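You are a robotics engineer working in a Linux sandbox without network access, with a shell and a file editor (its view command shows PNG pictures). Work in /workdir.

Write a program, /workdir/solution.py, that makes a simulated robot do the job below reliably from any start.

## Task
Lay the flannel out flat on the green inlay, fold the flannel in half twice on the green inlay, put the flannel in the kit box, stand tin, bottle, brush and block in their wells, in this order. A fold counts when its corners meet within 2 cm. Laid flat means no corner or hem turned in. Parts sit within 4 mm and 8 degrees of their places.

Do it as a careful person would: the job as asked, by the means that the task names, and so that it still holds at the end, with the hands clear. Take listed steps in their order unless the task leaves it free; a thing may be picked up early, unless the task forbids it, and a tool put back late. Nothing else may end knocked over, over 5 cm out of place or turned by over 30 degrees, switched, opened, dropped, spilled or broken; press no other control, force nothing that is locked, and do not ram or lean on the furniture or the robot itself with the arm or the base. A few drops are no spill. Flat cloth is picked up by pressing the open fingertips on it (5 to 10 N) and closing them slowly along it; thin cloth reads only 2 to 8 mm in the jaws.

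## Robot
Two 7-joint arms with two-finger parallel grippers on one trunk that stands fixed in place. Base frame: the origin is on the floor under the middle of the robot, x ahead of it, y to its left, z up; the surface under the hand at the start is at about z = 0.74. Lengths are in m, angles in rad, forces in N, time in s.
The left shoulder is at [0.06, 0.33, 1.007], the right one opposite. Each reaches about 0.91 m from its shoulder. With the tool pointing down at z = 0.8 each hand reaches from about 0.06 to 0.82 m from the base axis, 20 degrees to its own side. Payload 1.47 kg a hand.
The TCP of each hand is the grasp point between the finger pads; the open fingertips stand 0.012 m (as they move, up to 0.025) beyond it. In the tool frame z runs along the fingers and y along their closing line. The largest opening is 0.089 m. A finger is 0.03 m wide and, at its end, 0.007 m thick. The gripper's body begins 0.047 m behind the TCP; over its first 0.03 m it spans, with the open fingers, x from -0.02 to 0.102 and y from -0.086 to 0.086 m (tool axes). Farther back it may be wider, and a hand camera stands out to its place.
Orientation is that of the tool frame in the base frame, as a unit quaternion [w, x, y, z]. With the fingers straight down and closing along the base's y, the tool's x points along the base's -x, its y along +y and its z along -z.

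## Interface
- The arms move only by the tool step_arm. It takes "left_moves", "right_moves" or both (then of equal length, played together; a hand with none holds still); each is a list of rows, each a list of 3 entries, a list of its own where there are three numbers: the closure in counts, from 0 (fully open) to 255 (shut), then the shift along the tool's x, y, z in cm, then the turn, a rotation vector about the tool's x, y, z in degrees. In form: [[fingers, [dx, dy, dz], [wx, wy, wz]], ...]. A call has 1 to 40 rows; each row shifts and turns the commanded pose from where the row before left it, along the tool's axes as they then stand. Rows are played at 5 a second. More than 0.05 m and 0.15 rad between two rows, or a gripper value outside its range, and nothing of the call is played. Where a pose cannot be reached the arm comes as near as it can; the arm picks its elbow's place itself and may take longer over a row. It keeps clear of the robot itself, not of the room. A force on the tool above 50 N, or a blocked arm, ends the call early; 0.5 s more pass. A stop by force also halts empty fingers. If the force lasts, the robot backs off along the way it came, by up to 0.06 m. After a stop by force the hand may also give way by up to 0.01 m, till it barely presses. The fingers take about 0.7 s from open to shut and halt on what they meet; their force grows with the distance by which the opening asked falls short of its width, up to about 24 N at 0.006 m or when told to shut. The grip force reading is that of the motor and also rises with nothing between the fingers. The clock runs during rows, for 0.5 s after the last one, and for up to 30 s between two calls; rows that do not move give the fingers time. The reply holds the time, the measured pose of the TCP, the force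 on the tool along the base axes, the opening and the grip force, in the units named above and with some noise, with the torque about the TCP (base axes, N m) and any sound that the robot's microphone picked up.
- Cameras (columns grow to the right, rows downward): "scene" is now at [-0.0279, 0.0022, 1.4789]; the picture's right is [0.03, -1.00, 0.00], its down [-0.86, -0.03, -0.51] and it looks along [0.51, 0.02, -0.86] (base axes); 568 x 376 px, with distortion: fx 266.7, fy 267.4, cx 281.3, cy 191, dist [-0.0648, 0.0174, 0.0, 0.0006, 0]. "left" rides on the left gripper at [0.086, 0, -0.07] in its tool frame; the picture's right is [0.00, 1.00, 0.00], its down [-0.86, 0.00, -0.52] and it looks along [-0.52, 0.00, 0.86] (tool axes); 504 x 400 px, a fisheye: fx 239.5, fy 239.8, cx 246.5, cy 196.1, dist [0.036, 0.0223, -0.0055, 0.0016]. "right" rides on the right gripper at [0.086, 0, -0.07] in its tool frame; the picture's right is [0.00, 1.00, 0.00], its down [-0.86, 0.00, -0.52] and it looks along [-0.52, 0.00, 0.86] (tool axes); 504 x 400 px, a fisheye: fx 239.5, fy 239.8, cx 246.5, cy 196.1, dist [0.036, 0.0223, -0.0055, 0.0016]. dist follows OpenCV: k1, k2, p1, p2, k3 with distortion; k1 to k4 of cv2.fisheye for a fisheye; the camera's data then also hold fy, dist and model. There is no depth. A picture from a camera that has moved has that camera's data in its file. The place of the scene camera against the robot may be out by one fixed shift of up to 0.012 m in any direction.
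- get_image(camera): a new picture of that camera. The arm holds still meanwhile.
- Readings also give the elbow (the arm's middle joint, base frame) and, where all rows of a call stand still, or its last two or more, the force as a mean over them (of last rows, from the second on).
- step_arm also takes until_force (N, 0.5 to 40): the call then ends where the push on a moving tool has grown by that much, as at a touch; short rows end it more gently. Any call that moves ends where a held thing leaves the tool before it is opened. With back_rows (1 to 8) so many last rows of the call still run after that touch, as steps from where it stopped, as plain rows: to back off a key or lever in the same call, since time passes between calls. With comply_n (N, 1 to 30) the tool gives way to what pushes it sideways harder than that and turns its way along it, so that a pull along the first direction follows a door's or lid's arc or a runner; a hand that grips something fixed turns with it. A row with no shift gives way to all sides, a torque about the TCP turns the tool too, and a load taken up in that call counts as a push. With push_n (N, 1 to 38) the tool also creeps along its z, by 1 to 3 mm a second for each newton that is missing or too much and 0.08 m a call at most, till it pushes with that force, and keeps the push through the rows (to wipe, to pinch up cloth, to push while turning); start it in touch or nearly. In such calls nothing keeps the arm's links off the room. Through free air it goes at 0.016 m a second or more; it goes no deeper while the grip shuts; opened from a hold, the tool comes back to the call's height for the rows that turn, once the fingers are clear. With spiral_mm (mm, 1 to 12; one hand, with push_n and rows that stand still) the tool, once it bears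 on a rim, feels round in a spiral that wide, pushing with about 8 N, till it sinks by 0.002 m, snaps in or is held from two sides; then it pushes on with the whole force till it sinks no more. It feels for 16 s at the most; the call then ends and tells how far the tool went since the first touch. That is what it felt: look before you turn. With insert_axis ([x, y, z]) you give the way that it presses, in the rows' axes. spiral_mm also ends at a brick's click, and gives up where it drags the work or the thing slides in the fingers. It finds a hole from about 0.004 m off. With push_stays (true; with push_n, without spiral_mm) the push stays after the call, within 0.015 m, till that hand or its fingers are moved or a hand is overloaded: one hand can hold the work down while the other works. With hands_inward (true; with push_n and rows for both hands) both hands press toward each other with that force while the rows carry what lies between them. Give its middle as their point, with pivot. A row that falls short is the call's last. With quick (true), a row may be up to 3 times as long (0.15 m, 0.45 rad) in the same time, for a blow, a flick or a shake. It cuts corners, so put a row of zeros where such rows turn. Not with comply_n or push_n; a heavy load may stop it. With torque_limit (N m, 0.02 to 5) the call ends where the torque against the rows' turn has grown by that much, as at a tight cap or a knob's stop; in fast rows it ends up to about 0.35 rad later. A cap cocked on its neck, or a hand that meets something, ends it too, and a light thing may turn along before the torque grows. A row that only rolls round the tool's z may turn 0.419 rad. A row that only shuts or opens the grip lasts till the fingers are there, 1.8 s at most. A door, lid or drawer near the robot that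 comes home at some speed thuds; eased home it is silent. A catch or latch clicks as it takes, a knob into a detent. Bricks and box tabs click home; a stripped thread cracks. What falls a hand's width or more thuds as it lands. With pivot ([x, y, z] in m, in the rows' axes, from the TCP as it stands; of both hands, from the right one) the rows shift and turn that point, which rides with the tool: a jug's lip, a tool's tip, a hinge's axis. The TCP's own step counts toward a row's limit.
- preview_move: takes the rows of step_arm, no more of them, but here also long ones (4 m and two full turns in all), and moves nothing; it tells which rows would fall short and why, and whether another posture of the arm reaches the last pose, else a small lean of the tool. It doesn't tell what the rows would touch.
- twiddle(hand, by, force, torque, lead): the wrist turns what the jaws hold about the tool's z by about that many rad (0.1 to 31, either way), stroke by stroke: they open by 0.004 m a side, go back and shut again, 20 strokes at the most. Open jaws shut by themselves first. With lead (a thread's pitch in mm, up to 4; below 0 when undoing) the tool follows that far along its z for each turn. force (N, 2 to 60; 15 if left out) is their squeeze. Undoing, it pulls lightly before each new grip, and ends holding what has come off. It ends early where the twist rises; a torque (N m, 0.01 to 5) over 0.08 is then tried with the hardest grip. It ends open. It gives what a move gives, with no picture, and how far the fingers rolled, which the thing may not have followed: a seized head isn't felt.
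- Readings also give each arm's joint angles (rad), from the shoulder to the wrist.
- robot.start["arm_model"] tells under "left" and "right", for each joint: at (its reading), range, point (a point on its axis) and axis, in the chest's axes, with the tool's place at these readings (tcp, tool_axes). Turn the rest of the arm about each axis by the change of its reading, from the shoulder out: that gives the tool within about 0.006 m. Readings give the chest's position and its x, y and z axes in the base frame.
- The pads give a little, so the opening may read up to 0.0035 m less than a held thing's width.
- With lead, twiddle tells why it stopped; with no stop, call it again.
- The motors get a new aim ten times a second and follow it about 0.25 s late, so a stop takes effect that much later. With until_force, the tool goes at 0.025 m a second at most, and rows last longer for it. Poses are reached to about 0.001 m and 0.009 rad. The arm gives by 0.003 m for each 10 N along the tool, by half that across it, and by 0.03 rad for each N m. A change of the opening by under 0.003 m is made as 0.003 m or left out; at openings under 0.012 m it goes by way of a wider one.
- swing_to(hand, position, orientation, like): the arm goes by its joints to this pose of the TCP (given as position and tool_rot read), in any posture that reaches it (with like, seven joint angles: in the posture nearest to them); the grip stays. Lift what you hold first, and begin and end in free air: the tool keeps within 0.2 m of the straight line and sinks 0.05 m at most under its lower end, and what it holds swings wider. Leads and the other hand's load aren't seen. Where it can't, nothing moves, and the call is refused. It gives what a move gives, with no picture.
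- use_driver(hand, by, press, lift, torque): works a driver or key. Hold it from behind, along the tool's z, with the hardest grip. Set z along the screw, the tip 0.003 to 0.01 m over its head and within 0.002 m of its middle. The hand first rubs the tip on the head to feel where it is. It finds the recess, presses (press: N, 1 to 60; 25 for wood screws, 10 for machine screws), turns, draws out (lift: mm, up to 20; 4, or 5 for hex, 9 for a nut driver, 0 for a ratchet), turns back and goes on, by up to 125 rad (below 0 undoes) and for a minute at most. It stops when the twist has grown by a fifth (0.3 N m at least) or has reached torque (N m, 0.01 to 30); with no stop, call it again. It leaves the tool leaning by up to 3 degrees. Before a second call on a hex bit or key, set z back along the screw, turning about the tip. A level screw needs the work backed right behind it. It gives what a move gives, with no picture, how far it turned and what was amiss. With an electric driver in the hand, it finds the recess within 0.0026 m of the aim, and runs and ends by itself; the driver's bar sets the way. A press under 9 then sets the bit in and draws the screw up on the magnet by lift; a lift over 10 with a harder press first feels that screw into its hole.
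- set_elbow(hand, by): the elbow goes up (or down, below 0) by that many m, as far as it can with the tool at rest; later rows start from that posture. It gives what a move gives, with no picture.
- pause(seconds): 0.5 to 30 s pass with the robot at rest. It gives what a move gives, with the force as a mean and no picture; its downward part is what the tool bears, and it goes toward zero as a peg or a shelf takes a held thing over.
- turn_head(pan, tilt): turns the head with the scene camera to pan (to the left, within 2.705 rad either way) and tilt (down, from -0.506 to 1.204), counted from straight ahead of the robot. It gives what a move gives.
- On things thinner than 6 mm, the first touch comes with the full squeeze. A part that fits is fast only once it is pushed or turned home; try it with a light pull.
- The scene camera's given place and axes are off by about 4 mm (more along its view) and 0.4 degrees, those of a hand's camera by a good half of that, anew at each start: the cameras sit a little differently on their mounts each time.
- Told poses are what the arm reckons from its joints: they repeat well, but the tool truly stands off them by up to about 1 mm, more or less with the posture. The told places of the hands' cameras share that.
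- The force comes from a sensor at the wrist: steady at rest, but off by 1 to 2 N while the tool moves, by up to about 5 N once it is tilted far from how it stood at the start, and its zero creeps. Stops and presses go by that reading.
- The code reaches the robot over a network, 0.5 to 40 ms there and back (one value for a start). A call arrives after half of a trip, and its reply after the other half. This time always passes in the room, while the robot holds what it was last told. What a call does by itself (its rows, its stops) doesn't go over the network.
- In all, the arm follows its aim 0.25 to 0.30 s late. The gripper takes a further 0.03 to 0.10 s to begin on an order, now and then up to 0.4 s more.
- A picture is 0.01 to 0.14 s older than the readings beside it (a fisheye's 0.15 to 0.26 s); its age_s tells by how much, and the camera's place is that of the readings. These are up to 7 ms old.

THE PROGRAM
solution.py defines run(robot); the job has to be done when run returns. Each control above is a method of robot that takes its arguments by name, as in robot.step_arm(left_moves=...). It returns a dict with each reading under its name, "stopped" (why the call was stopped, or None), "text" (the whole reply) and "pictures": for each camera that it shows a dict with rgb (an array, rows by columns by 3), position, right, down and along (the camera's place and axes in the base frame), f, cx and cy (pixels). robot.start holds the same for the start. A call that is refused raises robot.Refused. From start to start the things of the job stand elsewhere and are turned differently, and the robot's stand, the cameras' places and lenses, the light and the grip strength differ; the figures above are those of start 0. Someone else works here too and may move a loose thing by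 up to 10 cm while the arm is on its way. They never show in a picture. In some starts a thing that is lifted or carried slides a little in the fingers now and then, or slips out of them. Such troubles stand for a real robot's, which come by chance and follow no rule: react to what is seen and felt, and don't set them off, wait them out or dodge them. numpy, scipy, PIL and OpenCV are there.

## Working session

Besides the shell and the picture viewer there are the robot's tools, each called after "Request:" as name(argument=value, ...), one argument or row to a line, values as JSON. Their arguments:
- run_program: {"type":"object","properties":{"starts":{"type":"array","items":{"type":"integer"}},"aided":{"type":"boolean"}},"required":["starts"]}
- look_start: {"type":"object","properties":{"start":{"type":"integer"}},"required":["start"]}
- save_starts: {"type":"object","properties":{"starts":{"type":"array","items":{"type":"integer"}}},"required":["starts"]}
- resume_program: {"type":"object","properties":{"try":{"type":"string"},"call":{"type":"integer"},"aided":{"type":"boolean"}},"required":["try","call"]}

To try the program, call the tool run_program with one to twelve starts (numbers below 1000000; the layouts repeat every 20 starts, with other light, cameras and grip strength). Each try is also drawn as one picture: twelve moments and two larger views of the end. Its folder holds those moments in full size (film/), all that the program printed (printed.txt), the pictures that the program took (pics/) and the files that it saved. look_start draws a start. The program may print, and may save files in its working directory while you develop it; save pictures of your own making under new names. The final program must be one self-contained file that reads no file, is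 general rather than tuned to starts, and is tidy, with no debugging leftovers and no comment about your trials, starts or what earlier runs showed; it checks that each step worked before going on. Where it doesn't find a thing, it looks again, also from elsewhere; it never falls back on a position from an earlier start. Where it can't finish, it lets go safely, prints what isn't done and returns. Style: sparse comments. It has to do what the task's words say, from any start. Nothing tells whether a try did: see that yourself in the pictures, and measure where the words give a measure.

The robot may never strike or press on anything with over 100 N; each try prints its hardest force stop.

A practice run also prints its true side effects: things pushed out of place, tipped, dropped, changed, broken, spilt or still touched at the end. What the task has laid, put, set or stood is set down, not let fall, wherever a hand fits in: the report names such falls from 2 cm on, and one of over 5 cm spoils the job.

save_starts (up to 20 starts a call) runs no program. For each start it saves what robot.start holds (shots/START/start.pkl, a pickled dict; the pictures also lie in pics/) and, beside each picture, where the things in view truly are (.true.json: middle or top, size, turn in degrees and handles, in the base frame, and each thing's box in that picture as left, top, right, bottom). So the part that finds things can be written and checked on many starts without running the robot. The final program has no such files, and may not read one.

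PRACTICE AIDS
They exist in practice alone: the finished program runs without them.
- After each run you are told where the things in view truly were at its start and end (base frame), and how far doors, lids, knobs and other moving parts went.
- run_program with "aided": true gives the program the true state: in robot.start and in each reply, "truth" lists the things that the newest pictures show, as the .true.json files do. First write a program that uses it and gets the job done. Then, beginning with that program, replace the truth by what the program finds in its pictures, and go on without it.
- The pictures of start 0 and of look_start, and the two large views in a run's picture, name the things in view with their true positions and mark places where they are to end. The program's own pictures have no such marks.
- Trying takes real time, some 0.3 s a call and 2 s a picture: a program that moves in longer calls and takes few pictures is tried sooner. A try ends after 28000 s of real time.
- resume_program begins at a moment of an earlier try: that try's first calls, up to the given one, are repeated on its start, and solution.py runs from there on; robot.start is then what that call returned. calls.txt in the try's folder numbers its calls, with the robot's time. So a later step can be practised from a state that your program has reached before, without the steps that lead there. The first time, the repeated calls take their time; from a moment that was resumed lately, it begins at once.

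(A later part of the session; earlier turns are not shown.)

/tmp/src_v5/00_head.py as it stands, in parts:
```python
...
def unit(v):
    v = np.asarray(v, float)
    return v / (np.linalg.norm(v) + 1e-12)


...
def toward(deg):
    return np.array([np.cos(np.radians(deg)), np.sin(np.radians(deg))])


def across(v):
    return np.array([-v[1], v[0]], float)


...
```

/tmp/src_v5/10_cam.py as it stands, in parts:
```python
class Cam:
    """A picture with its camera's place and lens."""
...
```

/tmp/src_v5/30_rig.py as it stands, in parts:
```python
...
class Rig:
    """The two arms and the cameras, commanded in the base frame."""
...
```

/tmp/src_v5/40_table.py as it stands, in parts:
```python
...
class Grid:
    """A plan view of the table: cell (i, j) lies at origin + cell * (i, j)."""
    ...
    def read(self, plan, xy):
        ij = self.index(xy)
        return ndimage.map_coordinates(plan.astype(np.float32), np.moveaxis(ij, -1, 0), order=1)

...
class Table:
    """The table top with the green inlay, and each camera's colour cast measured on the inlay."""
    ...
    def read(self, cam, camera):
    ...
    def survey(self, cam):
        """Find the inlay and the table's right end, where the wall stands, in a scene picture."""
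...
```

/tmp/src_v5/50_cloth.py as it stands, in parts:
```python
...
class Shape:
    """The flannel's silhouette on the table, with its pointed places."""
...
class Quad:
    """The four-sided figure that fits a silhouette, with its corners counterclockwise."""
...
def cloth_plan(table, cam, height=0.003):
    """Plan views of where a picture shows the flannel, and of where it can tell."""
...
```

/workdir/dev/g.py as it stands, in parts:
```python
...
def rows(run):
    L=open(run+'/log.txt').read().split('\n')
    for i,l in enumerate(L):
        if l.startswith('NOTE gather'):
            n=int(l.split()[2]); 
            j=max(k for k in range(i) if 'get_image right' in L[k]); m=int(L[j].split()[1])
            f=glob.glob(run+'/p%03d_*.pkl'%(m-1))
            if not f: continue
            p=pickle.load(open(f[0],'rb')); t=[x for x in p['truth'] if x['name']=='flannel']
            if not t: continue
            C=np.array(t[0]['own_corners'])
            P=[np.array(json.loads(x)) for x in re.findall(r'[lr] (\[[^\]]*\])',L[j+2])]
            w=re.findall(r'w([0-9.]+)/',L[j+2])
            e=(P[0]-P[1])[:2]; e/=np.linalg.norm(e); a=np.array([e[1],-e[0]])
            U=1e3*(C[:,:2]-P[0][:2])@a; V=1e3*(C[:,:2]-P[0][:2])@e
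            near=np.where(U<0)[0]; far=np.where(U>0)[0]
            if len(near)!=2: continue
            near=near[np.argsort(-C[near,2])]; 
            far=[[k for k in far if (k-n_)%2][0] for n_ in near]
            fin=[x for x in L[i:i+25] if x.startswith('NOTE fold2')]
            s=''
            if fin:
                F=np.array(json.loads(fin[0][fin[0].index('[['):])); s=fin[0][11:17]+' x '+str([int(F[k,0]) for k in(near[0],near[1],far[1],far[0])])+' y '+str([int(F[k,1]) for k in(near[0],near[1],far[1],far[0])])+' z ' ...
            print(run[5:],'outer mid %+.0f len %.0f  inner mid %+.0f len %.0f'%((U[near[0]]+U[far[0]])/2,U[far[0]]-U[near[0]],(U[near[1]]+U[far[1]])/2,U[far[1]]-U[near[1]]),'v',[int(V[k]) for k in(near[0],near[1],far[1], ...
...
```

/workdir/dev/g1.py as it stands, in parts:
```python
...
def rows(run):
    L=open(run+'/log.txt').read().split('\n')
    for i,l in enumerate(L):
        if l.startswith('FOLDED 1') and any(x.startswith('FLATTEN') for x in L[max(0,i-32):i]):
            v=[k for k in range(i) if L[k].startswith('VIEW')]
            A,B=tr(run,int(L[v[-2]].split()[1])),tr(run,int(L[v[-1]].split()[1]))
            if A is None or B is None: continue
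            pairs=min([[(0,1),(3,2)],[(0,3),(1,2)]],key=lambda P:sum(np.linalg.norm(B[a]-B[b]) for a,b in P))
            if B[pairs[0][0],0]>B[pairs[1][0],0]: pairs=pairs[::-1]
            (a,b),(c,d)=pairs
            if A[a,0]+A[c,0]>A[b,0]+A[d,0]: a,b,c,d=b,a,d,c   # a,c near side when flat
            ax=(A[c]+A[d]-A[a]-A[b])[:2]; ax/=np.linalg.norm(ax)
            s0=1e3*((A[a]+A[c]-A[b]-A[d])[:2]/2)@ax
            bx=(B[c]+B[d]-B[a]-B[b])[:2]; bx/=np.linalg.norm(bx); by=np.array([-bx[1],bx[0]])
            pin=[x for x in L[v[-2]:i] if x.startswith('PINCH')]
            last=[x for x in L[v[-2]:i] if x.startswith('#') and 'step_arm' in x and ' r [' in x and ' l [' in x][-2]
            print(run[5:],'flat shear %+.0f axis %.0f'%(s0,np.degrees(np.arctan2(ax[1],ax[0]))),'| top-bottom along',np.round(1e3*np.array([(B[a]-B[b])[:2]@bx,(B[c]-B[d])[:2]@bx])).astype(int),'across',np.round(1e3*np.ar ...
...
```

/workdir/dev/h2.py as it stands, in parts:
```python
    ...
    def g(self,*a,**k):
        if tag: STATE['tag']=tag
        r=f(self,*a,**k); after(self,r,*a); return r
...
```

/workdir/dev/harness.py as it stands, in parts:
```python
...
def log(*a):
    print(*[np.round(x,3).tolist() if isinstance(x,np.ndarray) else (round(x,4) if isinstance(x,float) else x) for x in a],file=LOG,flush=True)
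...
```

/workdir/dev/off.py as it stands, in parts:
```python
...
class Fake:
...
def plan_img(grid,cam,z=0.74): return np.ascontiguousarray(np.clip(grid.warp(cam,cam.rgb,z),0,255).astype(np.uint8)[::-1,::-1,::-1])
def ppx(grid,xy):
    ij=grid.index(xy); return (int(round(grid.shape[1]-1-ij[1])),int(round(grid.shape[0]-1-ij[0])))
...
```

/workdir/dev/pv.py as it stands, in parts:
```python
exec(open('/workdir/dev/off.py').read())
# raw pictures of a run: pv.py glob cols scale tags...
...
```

```bash
cd /workdir && cat dev/off.py dev/dryy.py; sed -n 1,244p src/30_rig.py
```

```text
import glob
for f in sorted(glob.glob('/workdir/src/*.py')): exec(open(f).read())
exec(open('/workdir/dev/tools.py').read().replace("exec(open('/workdir/dev/cam.py').read())",""))
class Fake:
    Refused=Exception
    def __init__(s,i): s.start=pickle.load(open(f'/workdir/shots/{i}/start.pkl','rb'))
    def get_image(s,camera): return {'pictures':s.start['pictures']}
def plan_img(grid,cam,z=0.74): return np.ascontiguousarray(np.clip(grid.warp(cam,cam.rgb,z),0,255).astype(np.uint8)[::-1,::-1,::-1])
def ppx(grid,xy):
    ij=grid.index(xy); return (int(round(grid.shape[1]-1-ij[1])),int(round(grid.shape[0]-1-ij[0])))
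def plans(pattern,cols,G=None,scale=1,path='/tmp/a.png',tags=None):
    "ortho views of saved pictures with true corners"
    ims=[];lb=[]
    for run in sorted(glob.glob(pattern),key=lambda s:int(s.split('start')[-1])):
        n=int(run.split('start')[-1]); g=np.array(truth(n%20)['green inlay']['top'][:2]); grid=Grid(g-[0.27,0.27],g+[0.25,0.29],0.002); row=[]
        for f,d in pk(run+'/p*.pkl'):
            tag=f.split('_')[-1][:-4]
            if tags and not any(tag.startswith(x) for x in tags): continue
            c=Cam(d['pic']); im=plan_img(grid,c)
            if tag=='taut': im=cv2.resize(c.rgb[:,60:460,::-1],grid.shape[::-1])
            else:
              for x in d['truth'] or []:
                if x['name']=='flannel':
                    for k,p in enumerate(x['own_corners']): cv2.circle(im,ppx(grid,p),4,(0,0,255),1); cv2.putText(im,str(k),np.add(ppx(grid,p),4),0,0.4,(255,0,0))
            row.append((im,f.split('start')[1][:-4] if tag!='start' else str(n)))
        row=row[:cols]; row+=[(np.zeros((9,9,3),np.uint8),'')]*(cols-len(row))
        ims+=[r[0] for r in row]; lb+=[r[1] for r in row]
    return ims,lb
def replay(run):
    "table with calibration from a survey run, and a reader of its pictures"
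    n=int(run.split('start')[-1])%20; f=Fake(n); rig=Rig(f); t=Table(rig); t.survey(t.read(Cam(f.start['pictures']['scene']),'scene'))
    def rd(d):
        rig.now=d['last']; return t.read(Cam(d['pic']),d['cam'])
    t.fit_mounts([(d['cam'],rd(d)) for f,d in pk(run+'/p*_cal*.pkl')])
    return t,rd
# dry set-up for experiments: exec this, then use f (Flannel), t, rect(), setshape()
import sys,time
exec(open('/workdir/dev/dry.py').read())
src=open('/workdir/dev/plancheck.py').read(); exec(src[src.index('FULL='):src.index('for n in')])
def poly(t,P):
    m=np.zeros(t.grid.shape,np.uint8); cv2.fillPoly(m,[np.int32(np.round(t.grid.index(np.array(P))))[:,::-1]],1); return Shape(t.grid,m>0)
def rect(t,c,a,b,ang,skew=0): return poly(t,[c+toward(ang)*u*a/2+across(toward(ang))*(v*b/2+u*skew) for u,v in((1,1),(-1,1),(-1,-1),(1,-1))])
Flannel.closer=lambda s,shape,h,tip:(shape,tip); Flannel.unmoved=lambda *a:True
log=print; snap=lambda *a:0; true=lambda *a:None
def setshape(shape):
    global cloth_plan
    cloth_plan=lambda *a:(shape.mask,np.ones_like(shape.mask)); return shape
def setup(n):
    r=Dry(n); rig=Rig(r); t=Table(rig); t.survey(t.read(Cam(r.start['pictures']['scene']),'scene')); t.park(); tr=truth(n); sc=Scene(t); t.look=lambda h:True
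    c=np.array(tr['kit box']['centre'][:2]); k=np.array(tr['kit box top']['top'][:2]); sc.box=Box(c,bearing(c-k)-90,t.z)
    sc.things={k.name:true_thing(k,tr[FULL[k.name]],n) for k in KINDS}; sc.box_moved=lambda:False; return r,t,Flannel(sc)
OPENINGS = [0.0, 0.0056, 0.0121, 0.0187, 0.0328, 0.0468, 0.068, 0.0887]
COUNTS = [255, 240, 220, 200, 160, 120, 60, 0]


# Balls that wrap a gripper and its camera: x, y, z in the tool's axes, and radius.
HAND_BALLS = np.array([
    [0, 0.01, 0.005, 0.02], [0, -0.01, 0.005, 0.02], [0, 0.03, -0.055, 0.027], [0, -0.03, -0.055, 0.027],
    [0, 0.018, -0.1, 0.037], [0, -0.018, -0.1, 0.037], [0, 0, -0.16, 0.048], [0, 0, -0.205, 0.045],
    [0, 0, -0.255, 0.047], [-0.04, 0, -0.1, 0.026], [0.097, 0, -0.085, 0.023], [0.06, 0, -0.11, 0.016]])


def fingertip(opening):
    """How far the fingertips stand beyond the TCP."""
    return float(np.interp(opening, [0.03, 0.045, 0.06, 0.075, 0.0887], [0.025, 0.0235, 0.021, 0.0172, 0.012]))


def finger_balls(opening):
    """Small balls that wrap the two fingers, as in HAND_BALLS."""
    heights = np.linspace(fingertip(opening) - 0.0035, -0.03, 7)
    radii = 0.0035 + 0.14 * (heights[0] - heights)
    return np.array([(x * (0.015 - r), y * (opening / 2 + r), z, r)
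                     for z, r in zip(heights, radii) for x in (-1, 0, 1) for y in (-1, 1)])


def counts(width):
    return int(round(np.interp(width, OPENINGS, COUNTS)))


class Rig:
    """The two arms and the cameras, commanded in the base frame."""

    def __init__(self, robot):
        self.robot = robot
        self.now = robot.start
        chest = np.array(self.now['chest position'], float)
        self.chain = {h: Chain(self.now['arm_model'][h], chest, self.now['chest axes']) for h in HANDS}
        self.wall, self.ceiling = -np.inf, np.inf
        self.opening = {h: self.width(h) if self.width(h) > 0.009 else 0.0 for h in HANDS}

    def call(self, name, **args):
        reply = getattr(self.robot, name)(**args)
        if 'left_position' in reply:
            self.now = reply
        return reply

    def look(self, camera):
        return Cam(self.call('get_image', camera=camera)['pictures'][camera])

    def place(self, hand):
        return np.array(self.now[hand + '_position'], float)

    def axes(self, hand):
        w, x, y, z = self.now[hand + '_tool_rot']
        return Rotation.from_quat([x, y, z, w]).as_matrix()

    def joints(self, hand):
        return np.array(self.now[hand + '_joint angles'], float)

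    def width(self, hand):
        return float(self.now[hand + '_gripper_width'])

    def force(self, hand):
        return np.array(self.now.get(hand + '_mean force', self.now[hand + '_force']), float)

    def azimuth(self, hand, p):
        return bearing(p[:2] - self.chain[hand].point[0][:2])

    def elbow_turn(self, hand, p, R):
        """The third joint's angle: the right arm reaches left partly by it, to keep its elbow off the wall."""
        return 0.5 * np.radians(max(self.azimuth(hand, p - 0.15 * R[:, 2]), 0.0)) if hand == 'right' else 0.0

    def posture(self, hand, p, R):
        """Joint angles for a pose with the elbow up; None if out of reach."""
        chain = self.chain[hand]
        side = chain.axis[0][2]
        az = self.azimuth(hand, p - 0.15 * R[:, 2])
        roll, third = np.radians(wrap(aim_of(R)[0] - az)), self.elbow_turn(hand, p, R)
        q = chain.solve(p, R, [side * np.radians(az) - third, 0.2, third, 1.9, 0, 1.0, -side * roll], lean=third)
        if q is None:
            return None
        q[[4, 6]] = wrap(q[[4, 6]], 2 * np.pi)
        return q if chain.allows(q) else None

    def comfortable(self, hand, p, R, bend=0.75):
        q = self.posture(hand, p, R)
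        return q is not None and bend < q[3] < 2.97 and self.off_wall(hand, q) > 0.008

    def off_wall(self, hand, q):
        points, radii = self.balls(hand, q, 0.0887)
        return np.min(points[:, 1] - radii) - self.wall

    def reach(self, hand, place, heading, lean=(0.0, 0.0), along=None):
        """The pose place(axes) with no more added lean (outward, or only along a line) than the arm needs."""
        out = toward(self.azimuth(hand, place(aim(heading, lean))))
        if along is not None:
            out = along * np.sign(along @ out)
        for more in sorted(range(-30, 46, 3), key=abs):
            R = aim(heading, lean + more * out)
            if self.comfortable(hand, place(R), R, 0.96):
                return place(R), R
        raise Unreachable

    def swing(self, hand, p, R):
        """Go to a pose by the joints, higher up if the hand would dip toward the table on the way."""
        p0, R0 = self.place(hand), self.axes(hand)
        for lift in (0.0, 0.05, 0.1):
            q0 = self.chain[hand].solve(p0 + lift * UP, R0, self.joints(hand))
            q1 = self.posture(hand, p + lift * UP, R)
            if q0 is None or q1 is None:
                return
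            path = [self.balls(hand, q, 0.0887) for q in np.linspace(q0, q1, 16)]
            sides, lows = np.array([np.min(points[:, 1:] - radii[:, None], 0) for points, radii in path]).T
            if sides.min() < min(sides[0] - 0.004, self.wall):
                return
            if lows.min() > min(lows[0] - lift, lows[-1] - lift, self.ceiling) - 0.005:
                break
        if lift and self.move({hand: [(p0 + lift * UP, None)]}):
            return
        x, y, z, w = Rotation.from_matrix(R).as_quat()
        try:
            reply = self.call('swing_to', hand=hand, position=(p + lift * UP).tolist(),
                              orientation=[w, x, y, z], like=q1.tolist())
        except self.robot.Refused:
            return
        if reply['stopped']:
            raise Unreachable('the %s arm is blocked' % hand)
        if lift:
            self.move({hand: [(p, R)]}, rest=1)

    def balls(self, hand, q, opening):
        tcp, R, points, axes = self.chain[hand].frames(q)
        local = HAND_BALLS[:, :3].copy()
        local[:4, 1] += np.sign(local[:4, 1]) * opening * np.array([0.45, 0.45, 0.35, 0.35])
        elbow, wrist = points[3], points[5]
        bend = wrist + axes[4] * (axes[4] @ (elbow - wrist))
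        fore, yoke = bend - wrist, wrist - 0.055 * axes[5]
        limb = [wrist, yoke, yoke + 0.2 * fore, wrist + 0.45 * fore, wrist + 0.7 * fore, bend, elbow]
        return np.vstack([tcp + local @ R.T, limb]), np.r_[HAND_BALLS[:, 3], 0.05, 0.047, 0.042, 0.058, 0.058, 0.07, 0.11]

    def room(self, q, opening):
        """The least gap between the two arms, from a hand to its own arm's column, or from an arm to the wall."""
        def gap(a, ra, b, rb):
            return np.min(np.linalg.norm(a[:, None] - b, axis=-1) - ra[:, None] - rb)

        arms = [self.balls(h, q[h], opening[h]) for h in HANDS]
        gaps = [gap(*arms[0], *arms[1]), np.min(arms[1][0][:, 1] - arms[1][1]) - self.wall + 0.004]
        for hand, (points, radii) in zip(HANDS, arms):
            shoulder, n = self.chain[hand].point[0], len(HAND_BALLS)
            column = np.array([shoulder - 0.2 * UP, shoulder - 0.11 * UP, shoulder, (shoulder + points[-1]) / 2])
            gaps.append(gap(points[:n], radii[:n], column, np.array([0.065, 0.07, 0.095, 0.07])))
        return min(gaps)

    def rehearse(self, poses, q=None, clearance=None):
        """Follow poses in thought as the arm would; gives the least gap (-1 if it can't) and the last joints."""
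        q = dict(q or {h: self.joints(h) for h in HANDS})
        opening, gap = dict(self.opening), np.inf
        for stage in zip(*poses.values()):
            for hand, (p, R, width) in zip(poses, stage):
                q[hand], opening[hand] = self.chain[hand].solve(p, R, q[hand], rounds=10), width
                if q[hand] is None or not self.chain[hand].allows(q[hand]):
                    return -1.0, None
                if clearance:
                    gap = min(gap, clearance(hand, q[hand], width))
            gap = min(gap, self.room(q, opening))
            if gap < -0.01:
                return gap, None
        return gap, q

    def route(self, ways, step=0.045, rate=0.12, start=None):
        """Rows' poses through each hand's waypoints (place, axes[, opening]); None keeps the value."""
        state = dict(start or {h: (self.place(h), self.axes(h), self.opening[h]) for h in ways})
        poses = {h: [] for h in ways}
        for stage in zip(*ways.values()):
            legs, rows = {}, 1
            for hand, point in zip(ways, stage):
                p0, R0, w0 = state[hand]
                p1, R1, w1 = [old if new is None else new for new, old in zip((*point, None), state[hand])]
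                (h0, l0), (h1, l1) = aim_of(R0), aim_of(R1)
                a0, a1 = self.azimuth(hand, p0), self.azimuth(hand, p1)
                twist = wrap(h1 - h0)
                if max(norm(l0), norm(l1)) < 40 and abs(twist) > 12:
                    twist = a1 + wrap(h1 - a1) - a0 - wrap(h0 - a0)  # never through the wrist's end stop
                swept = np.radians(np.hypot(twist, norm(l1 - l0)))
                rows = max(rows, int(np.ceil(norm(p1 - p0) / step)), int(np.ceil(swept / rate)))
                legs[hand] = (p0, p1 - p0, h0, twist, l0, l1 - l0, w0, w1 - w0)
                state[hand] = (np.asarray(p1, float), R1, w1)
            for hand, (p0, dp, h0, dh, l0, dl, w0, dw) in legs.items():
                poses[hand] += [(p0 + u * dp, aim(h0 + u * dh, l0 + u * dl), w0 + u * dw)
                                for u in np.arange(1, rows + 1) / rows]
        return poses

    def play(self, poses, **options):
        rows = {}
        for hand, path in poses.items():
            p, R = self.place(hand), self.axes(hand)
            rows[hand] = []
            for q, S, width in path:
                rows[hand].append([counts(width), np.round(R.T @ (q - p) * 100, 4).tolist(),
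                                   np.round(np.degrees(turn_of(R.T @ S)), 4).tolist()])
                p, R = q, S
        for i in range(0, max(map(len, rows.values())), 40):
            reply = self.call('step_arm', **{h + '_moves': r[i:i + 40] for h, r in rows.items()}, **options)
            for hand, path in poses.items():
                self.opening[hand] = path[min(i + 39, len(path) - 1)][2]
            if reply['stopped']:
                return reply['stopped']
        return None

    def move(self, ways, step=0.045, rate=0.12, rest=0, **options):
        poses = self.route(ways, step, rate)
        return self.play({h: path + path[-1:] * rest for h, path in poses.items()}, **options)

    def fly(self, ways, drift=0.7):
        """Free moves of empty hands: along the waypoints if the arms can, else by the joints to the last one."""
        poses = self.route(ways, 0.09, 0.26)
        gap, q = self.rehearse(poses)
        if gap > 0.004 and all(abs(q[h][2] - self.elbow_turn(h, *poses[h][-1][:2])) < drift for h in ways):
            if self.play({h: path + path[-1:] * 2 for h, path in poses.items()}, quick=True):
                return False
        if not self.arrived(poses):
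            try:
                for hand in list(ways) * len(ways):
                    if not self.arrived({hand: poses[hand]}):
                        self.swing(hand, *poses[hand][-1][:2])
            except Unreachable:
                return False
            widths = {h: path[-1][2] for h, path in poses.items() if counts(path[-1][2]) != counts(self.opening[h])}
            if widths and self.arrived(poses):
                self.grip(widths)
        return self.arrived(poses)

    def arrived(self, poses, slack=0.012):
        return all(norm(self.place(h) - path[-1][0]) < slack and norm(turn_of(self.axes(h).T @ path[-1][1])) < 0.06
                   for h, path in poses.items())

    def grip(self, widths, rows=1, rest=0, **options):
        moves = {}
        for hand, width in widths.items():
            way = list(np.linspace(self.opening[hand], width, rows + 1)[1:]) + [width] * rest
            moves[hand + '_moves'] = [[counts(w), [0, 0, 0], [0, 0, 0]] for w in way]
            self.opening[hand] = width
        return self.call('step_arm', **moves, **options)['stopped']
```

```bash
cd /workdir && cat >> dev/off.py <<'EOF'
def saved(run):
    "table with the run's saved calibration, and a reader of its pictures"
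    n=int(run.split('start')[-1])%20; f=Fake(n); rig=Rig(f); t=Table(rig); t.survey(t.read(Cam(f.start['pictures']['scene']),'scene'))
    t.__dict__.update(pickle.load(open(run+'/state.pkl','rb'))['table'])
    def rd(k):
        d=pickle.load(open(glob.glob(run+'/p%03d_*.pkl'%k)[0],'rb')); rig.now=d['last']; c=t.read(Cam(d['pic']),d['cam'])
        x=[x for x in d['truth'] or [] if x['name']=='flannel']; c.C=np.array(x[0]['own_corners']) if x else None; c.fl=x and x[0]; c.last=d['last']; return c
    return t,rd
EOF
cat > /tmp/t.py <<'EOF'
exec(open('/workdir/dev/off.py').read())
import re
ims=[]
for run in sorted(glob.glob('/workdir/runs/053_*')):
    L=open(run+'/log.txt').read().split('\n'); g=[i for i,l in enumerate(L) if l.startswith('NOTE gather')]
    if not g: continue
    v=[int(l.split()[1]) for l in L[:g[0]] if l.startswith('VIEW')][-1]; t,rd=saved(run); c=rd(v)
    s=Shape(t.grid,cloth_plan(t,c,0.005)[0]); quad=Quad(s)
    k = min(np.argsort(quad.sides)[2:], key=lambda side: -quad.middles[side] @ toward(115))
    e = across(unit(quad.middles[k - 1] - quad.middles[k - 3])); e *= np.sign(e @ toward(115)); a=-across(e)
    hem, fold = (quad.middles[i] for i in (k, k - 2))
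    j=max(k for k in range(g[0]) if 'get_image right' in L[k]); P=[np.array(json.loads(x))[:2] for x in re.findall(r'[lr] (\[[^\]]*\])',L[j+2])]
    f=lambda X:np.round(1e3*np.c_[(X[:,:2]-hem)@a,(X[:,:2]-hem)@e]).astype(int).tolist()
    print(run[-2:],'true',f(c.C),'quad',f(quad.corners),'fold',f(fold[None]),'tcp',f(np.array(P)))
    G=Grid(quad.mid-0.2,quad.mid+0.2,0.001); im=plan_img(G,c,0.745)
    for p in c.C: cv2.circle(im,ppx(G,p),3,(0,0,255),1)
    cv2.polylines(im,[np.array([ppx(G,p) for p in quad.corners])],True,(255,0,0),1); cv2.putText(im,run[-2:],(5,15),0,0.5,(0,0,255)); ims.append(im[:400,:400])
ims+=[ims[0]*0]*(10-len(ims)); cv2.imwrite('/tmp/a.png',np.vstack([np.hstack(ims[:5]),np.hstack(ims[5:])]))
EOF
python /tmp/t.py
```

```text
60 true [[-155, 5], [161, -7], [157, 0], [-158, -3]] quad [[158, 0], [-158, 0], [-161, -156], [153, -156]] fold [[-4, -156]] tcp [[1, -25], [-2, -133]]
61 true [[-162, -2], [152, 1], [157, -4], [-158, -4]] quad [[-158, 0], [-156, -157], [152, -157], [158, 0]] fold [[-2, -157]] tcp [[2, -25], [0, -134]]
62 true [[-166, -6], [-157, -5], [157, -4], [151, -4]] quad [[-160, 0], [-155, -155], [157, -156], [160, 0]] fold [[1, -156]] tcp [[1, -26], [3, -134]]
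63 true [[164, -7], [157, -1], [-157, -2], [-149, -4]] quad [[-154, -156], [155, -156], [158, 0], [-158, 0]] fold [[0, -156]] tcp [[1, -25], [3, -133]]
65 true [[-160, 0], [158, -4], [160, -4], [-155, -2]] quad [[159, -1], [-159, 1], [-155, -158], [160, -155]] fold [[3, -156]] tcp [[1, -26], [5, -134]]
67 true [[160, -5], [153, -6], [-159, 0], [-152, -3]] quad [[-159, -1], [-157, -155], [154, -157], [159, 1]] fold [[-1, -156]] tcp [[2, -24], [1, -133]]
68 true [[-158, 2], [156, -18], [157, 1], [-147, -14]] quad [[-161, -156], [149, -153], [158, -1], [-158, 1]] fold [[-6, -154]] tcp [[0, -24], [-4, -130]]
69 true [[-149, -1], [-155, -9], [156, 8], [155, -20]] quad [[-153, -154], [159, -158], [153, 2], [-153, -2]] fold [[3, -156]] tcp [[2, -24], [4, -133]]
70 true [[-158, 0], [151, -6], [161, -9], [-154, -5]] quad [[-159, -159], [162, -158], [159, 0], [-159, 0]] fold [[1, -159]] tcp [[2, -24], [5, -135]]
```

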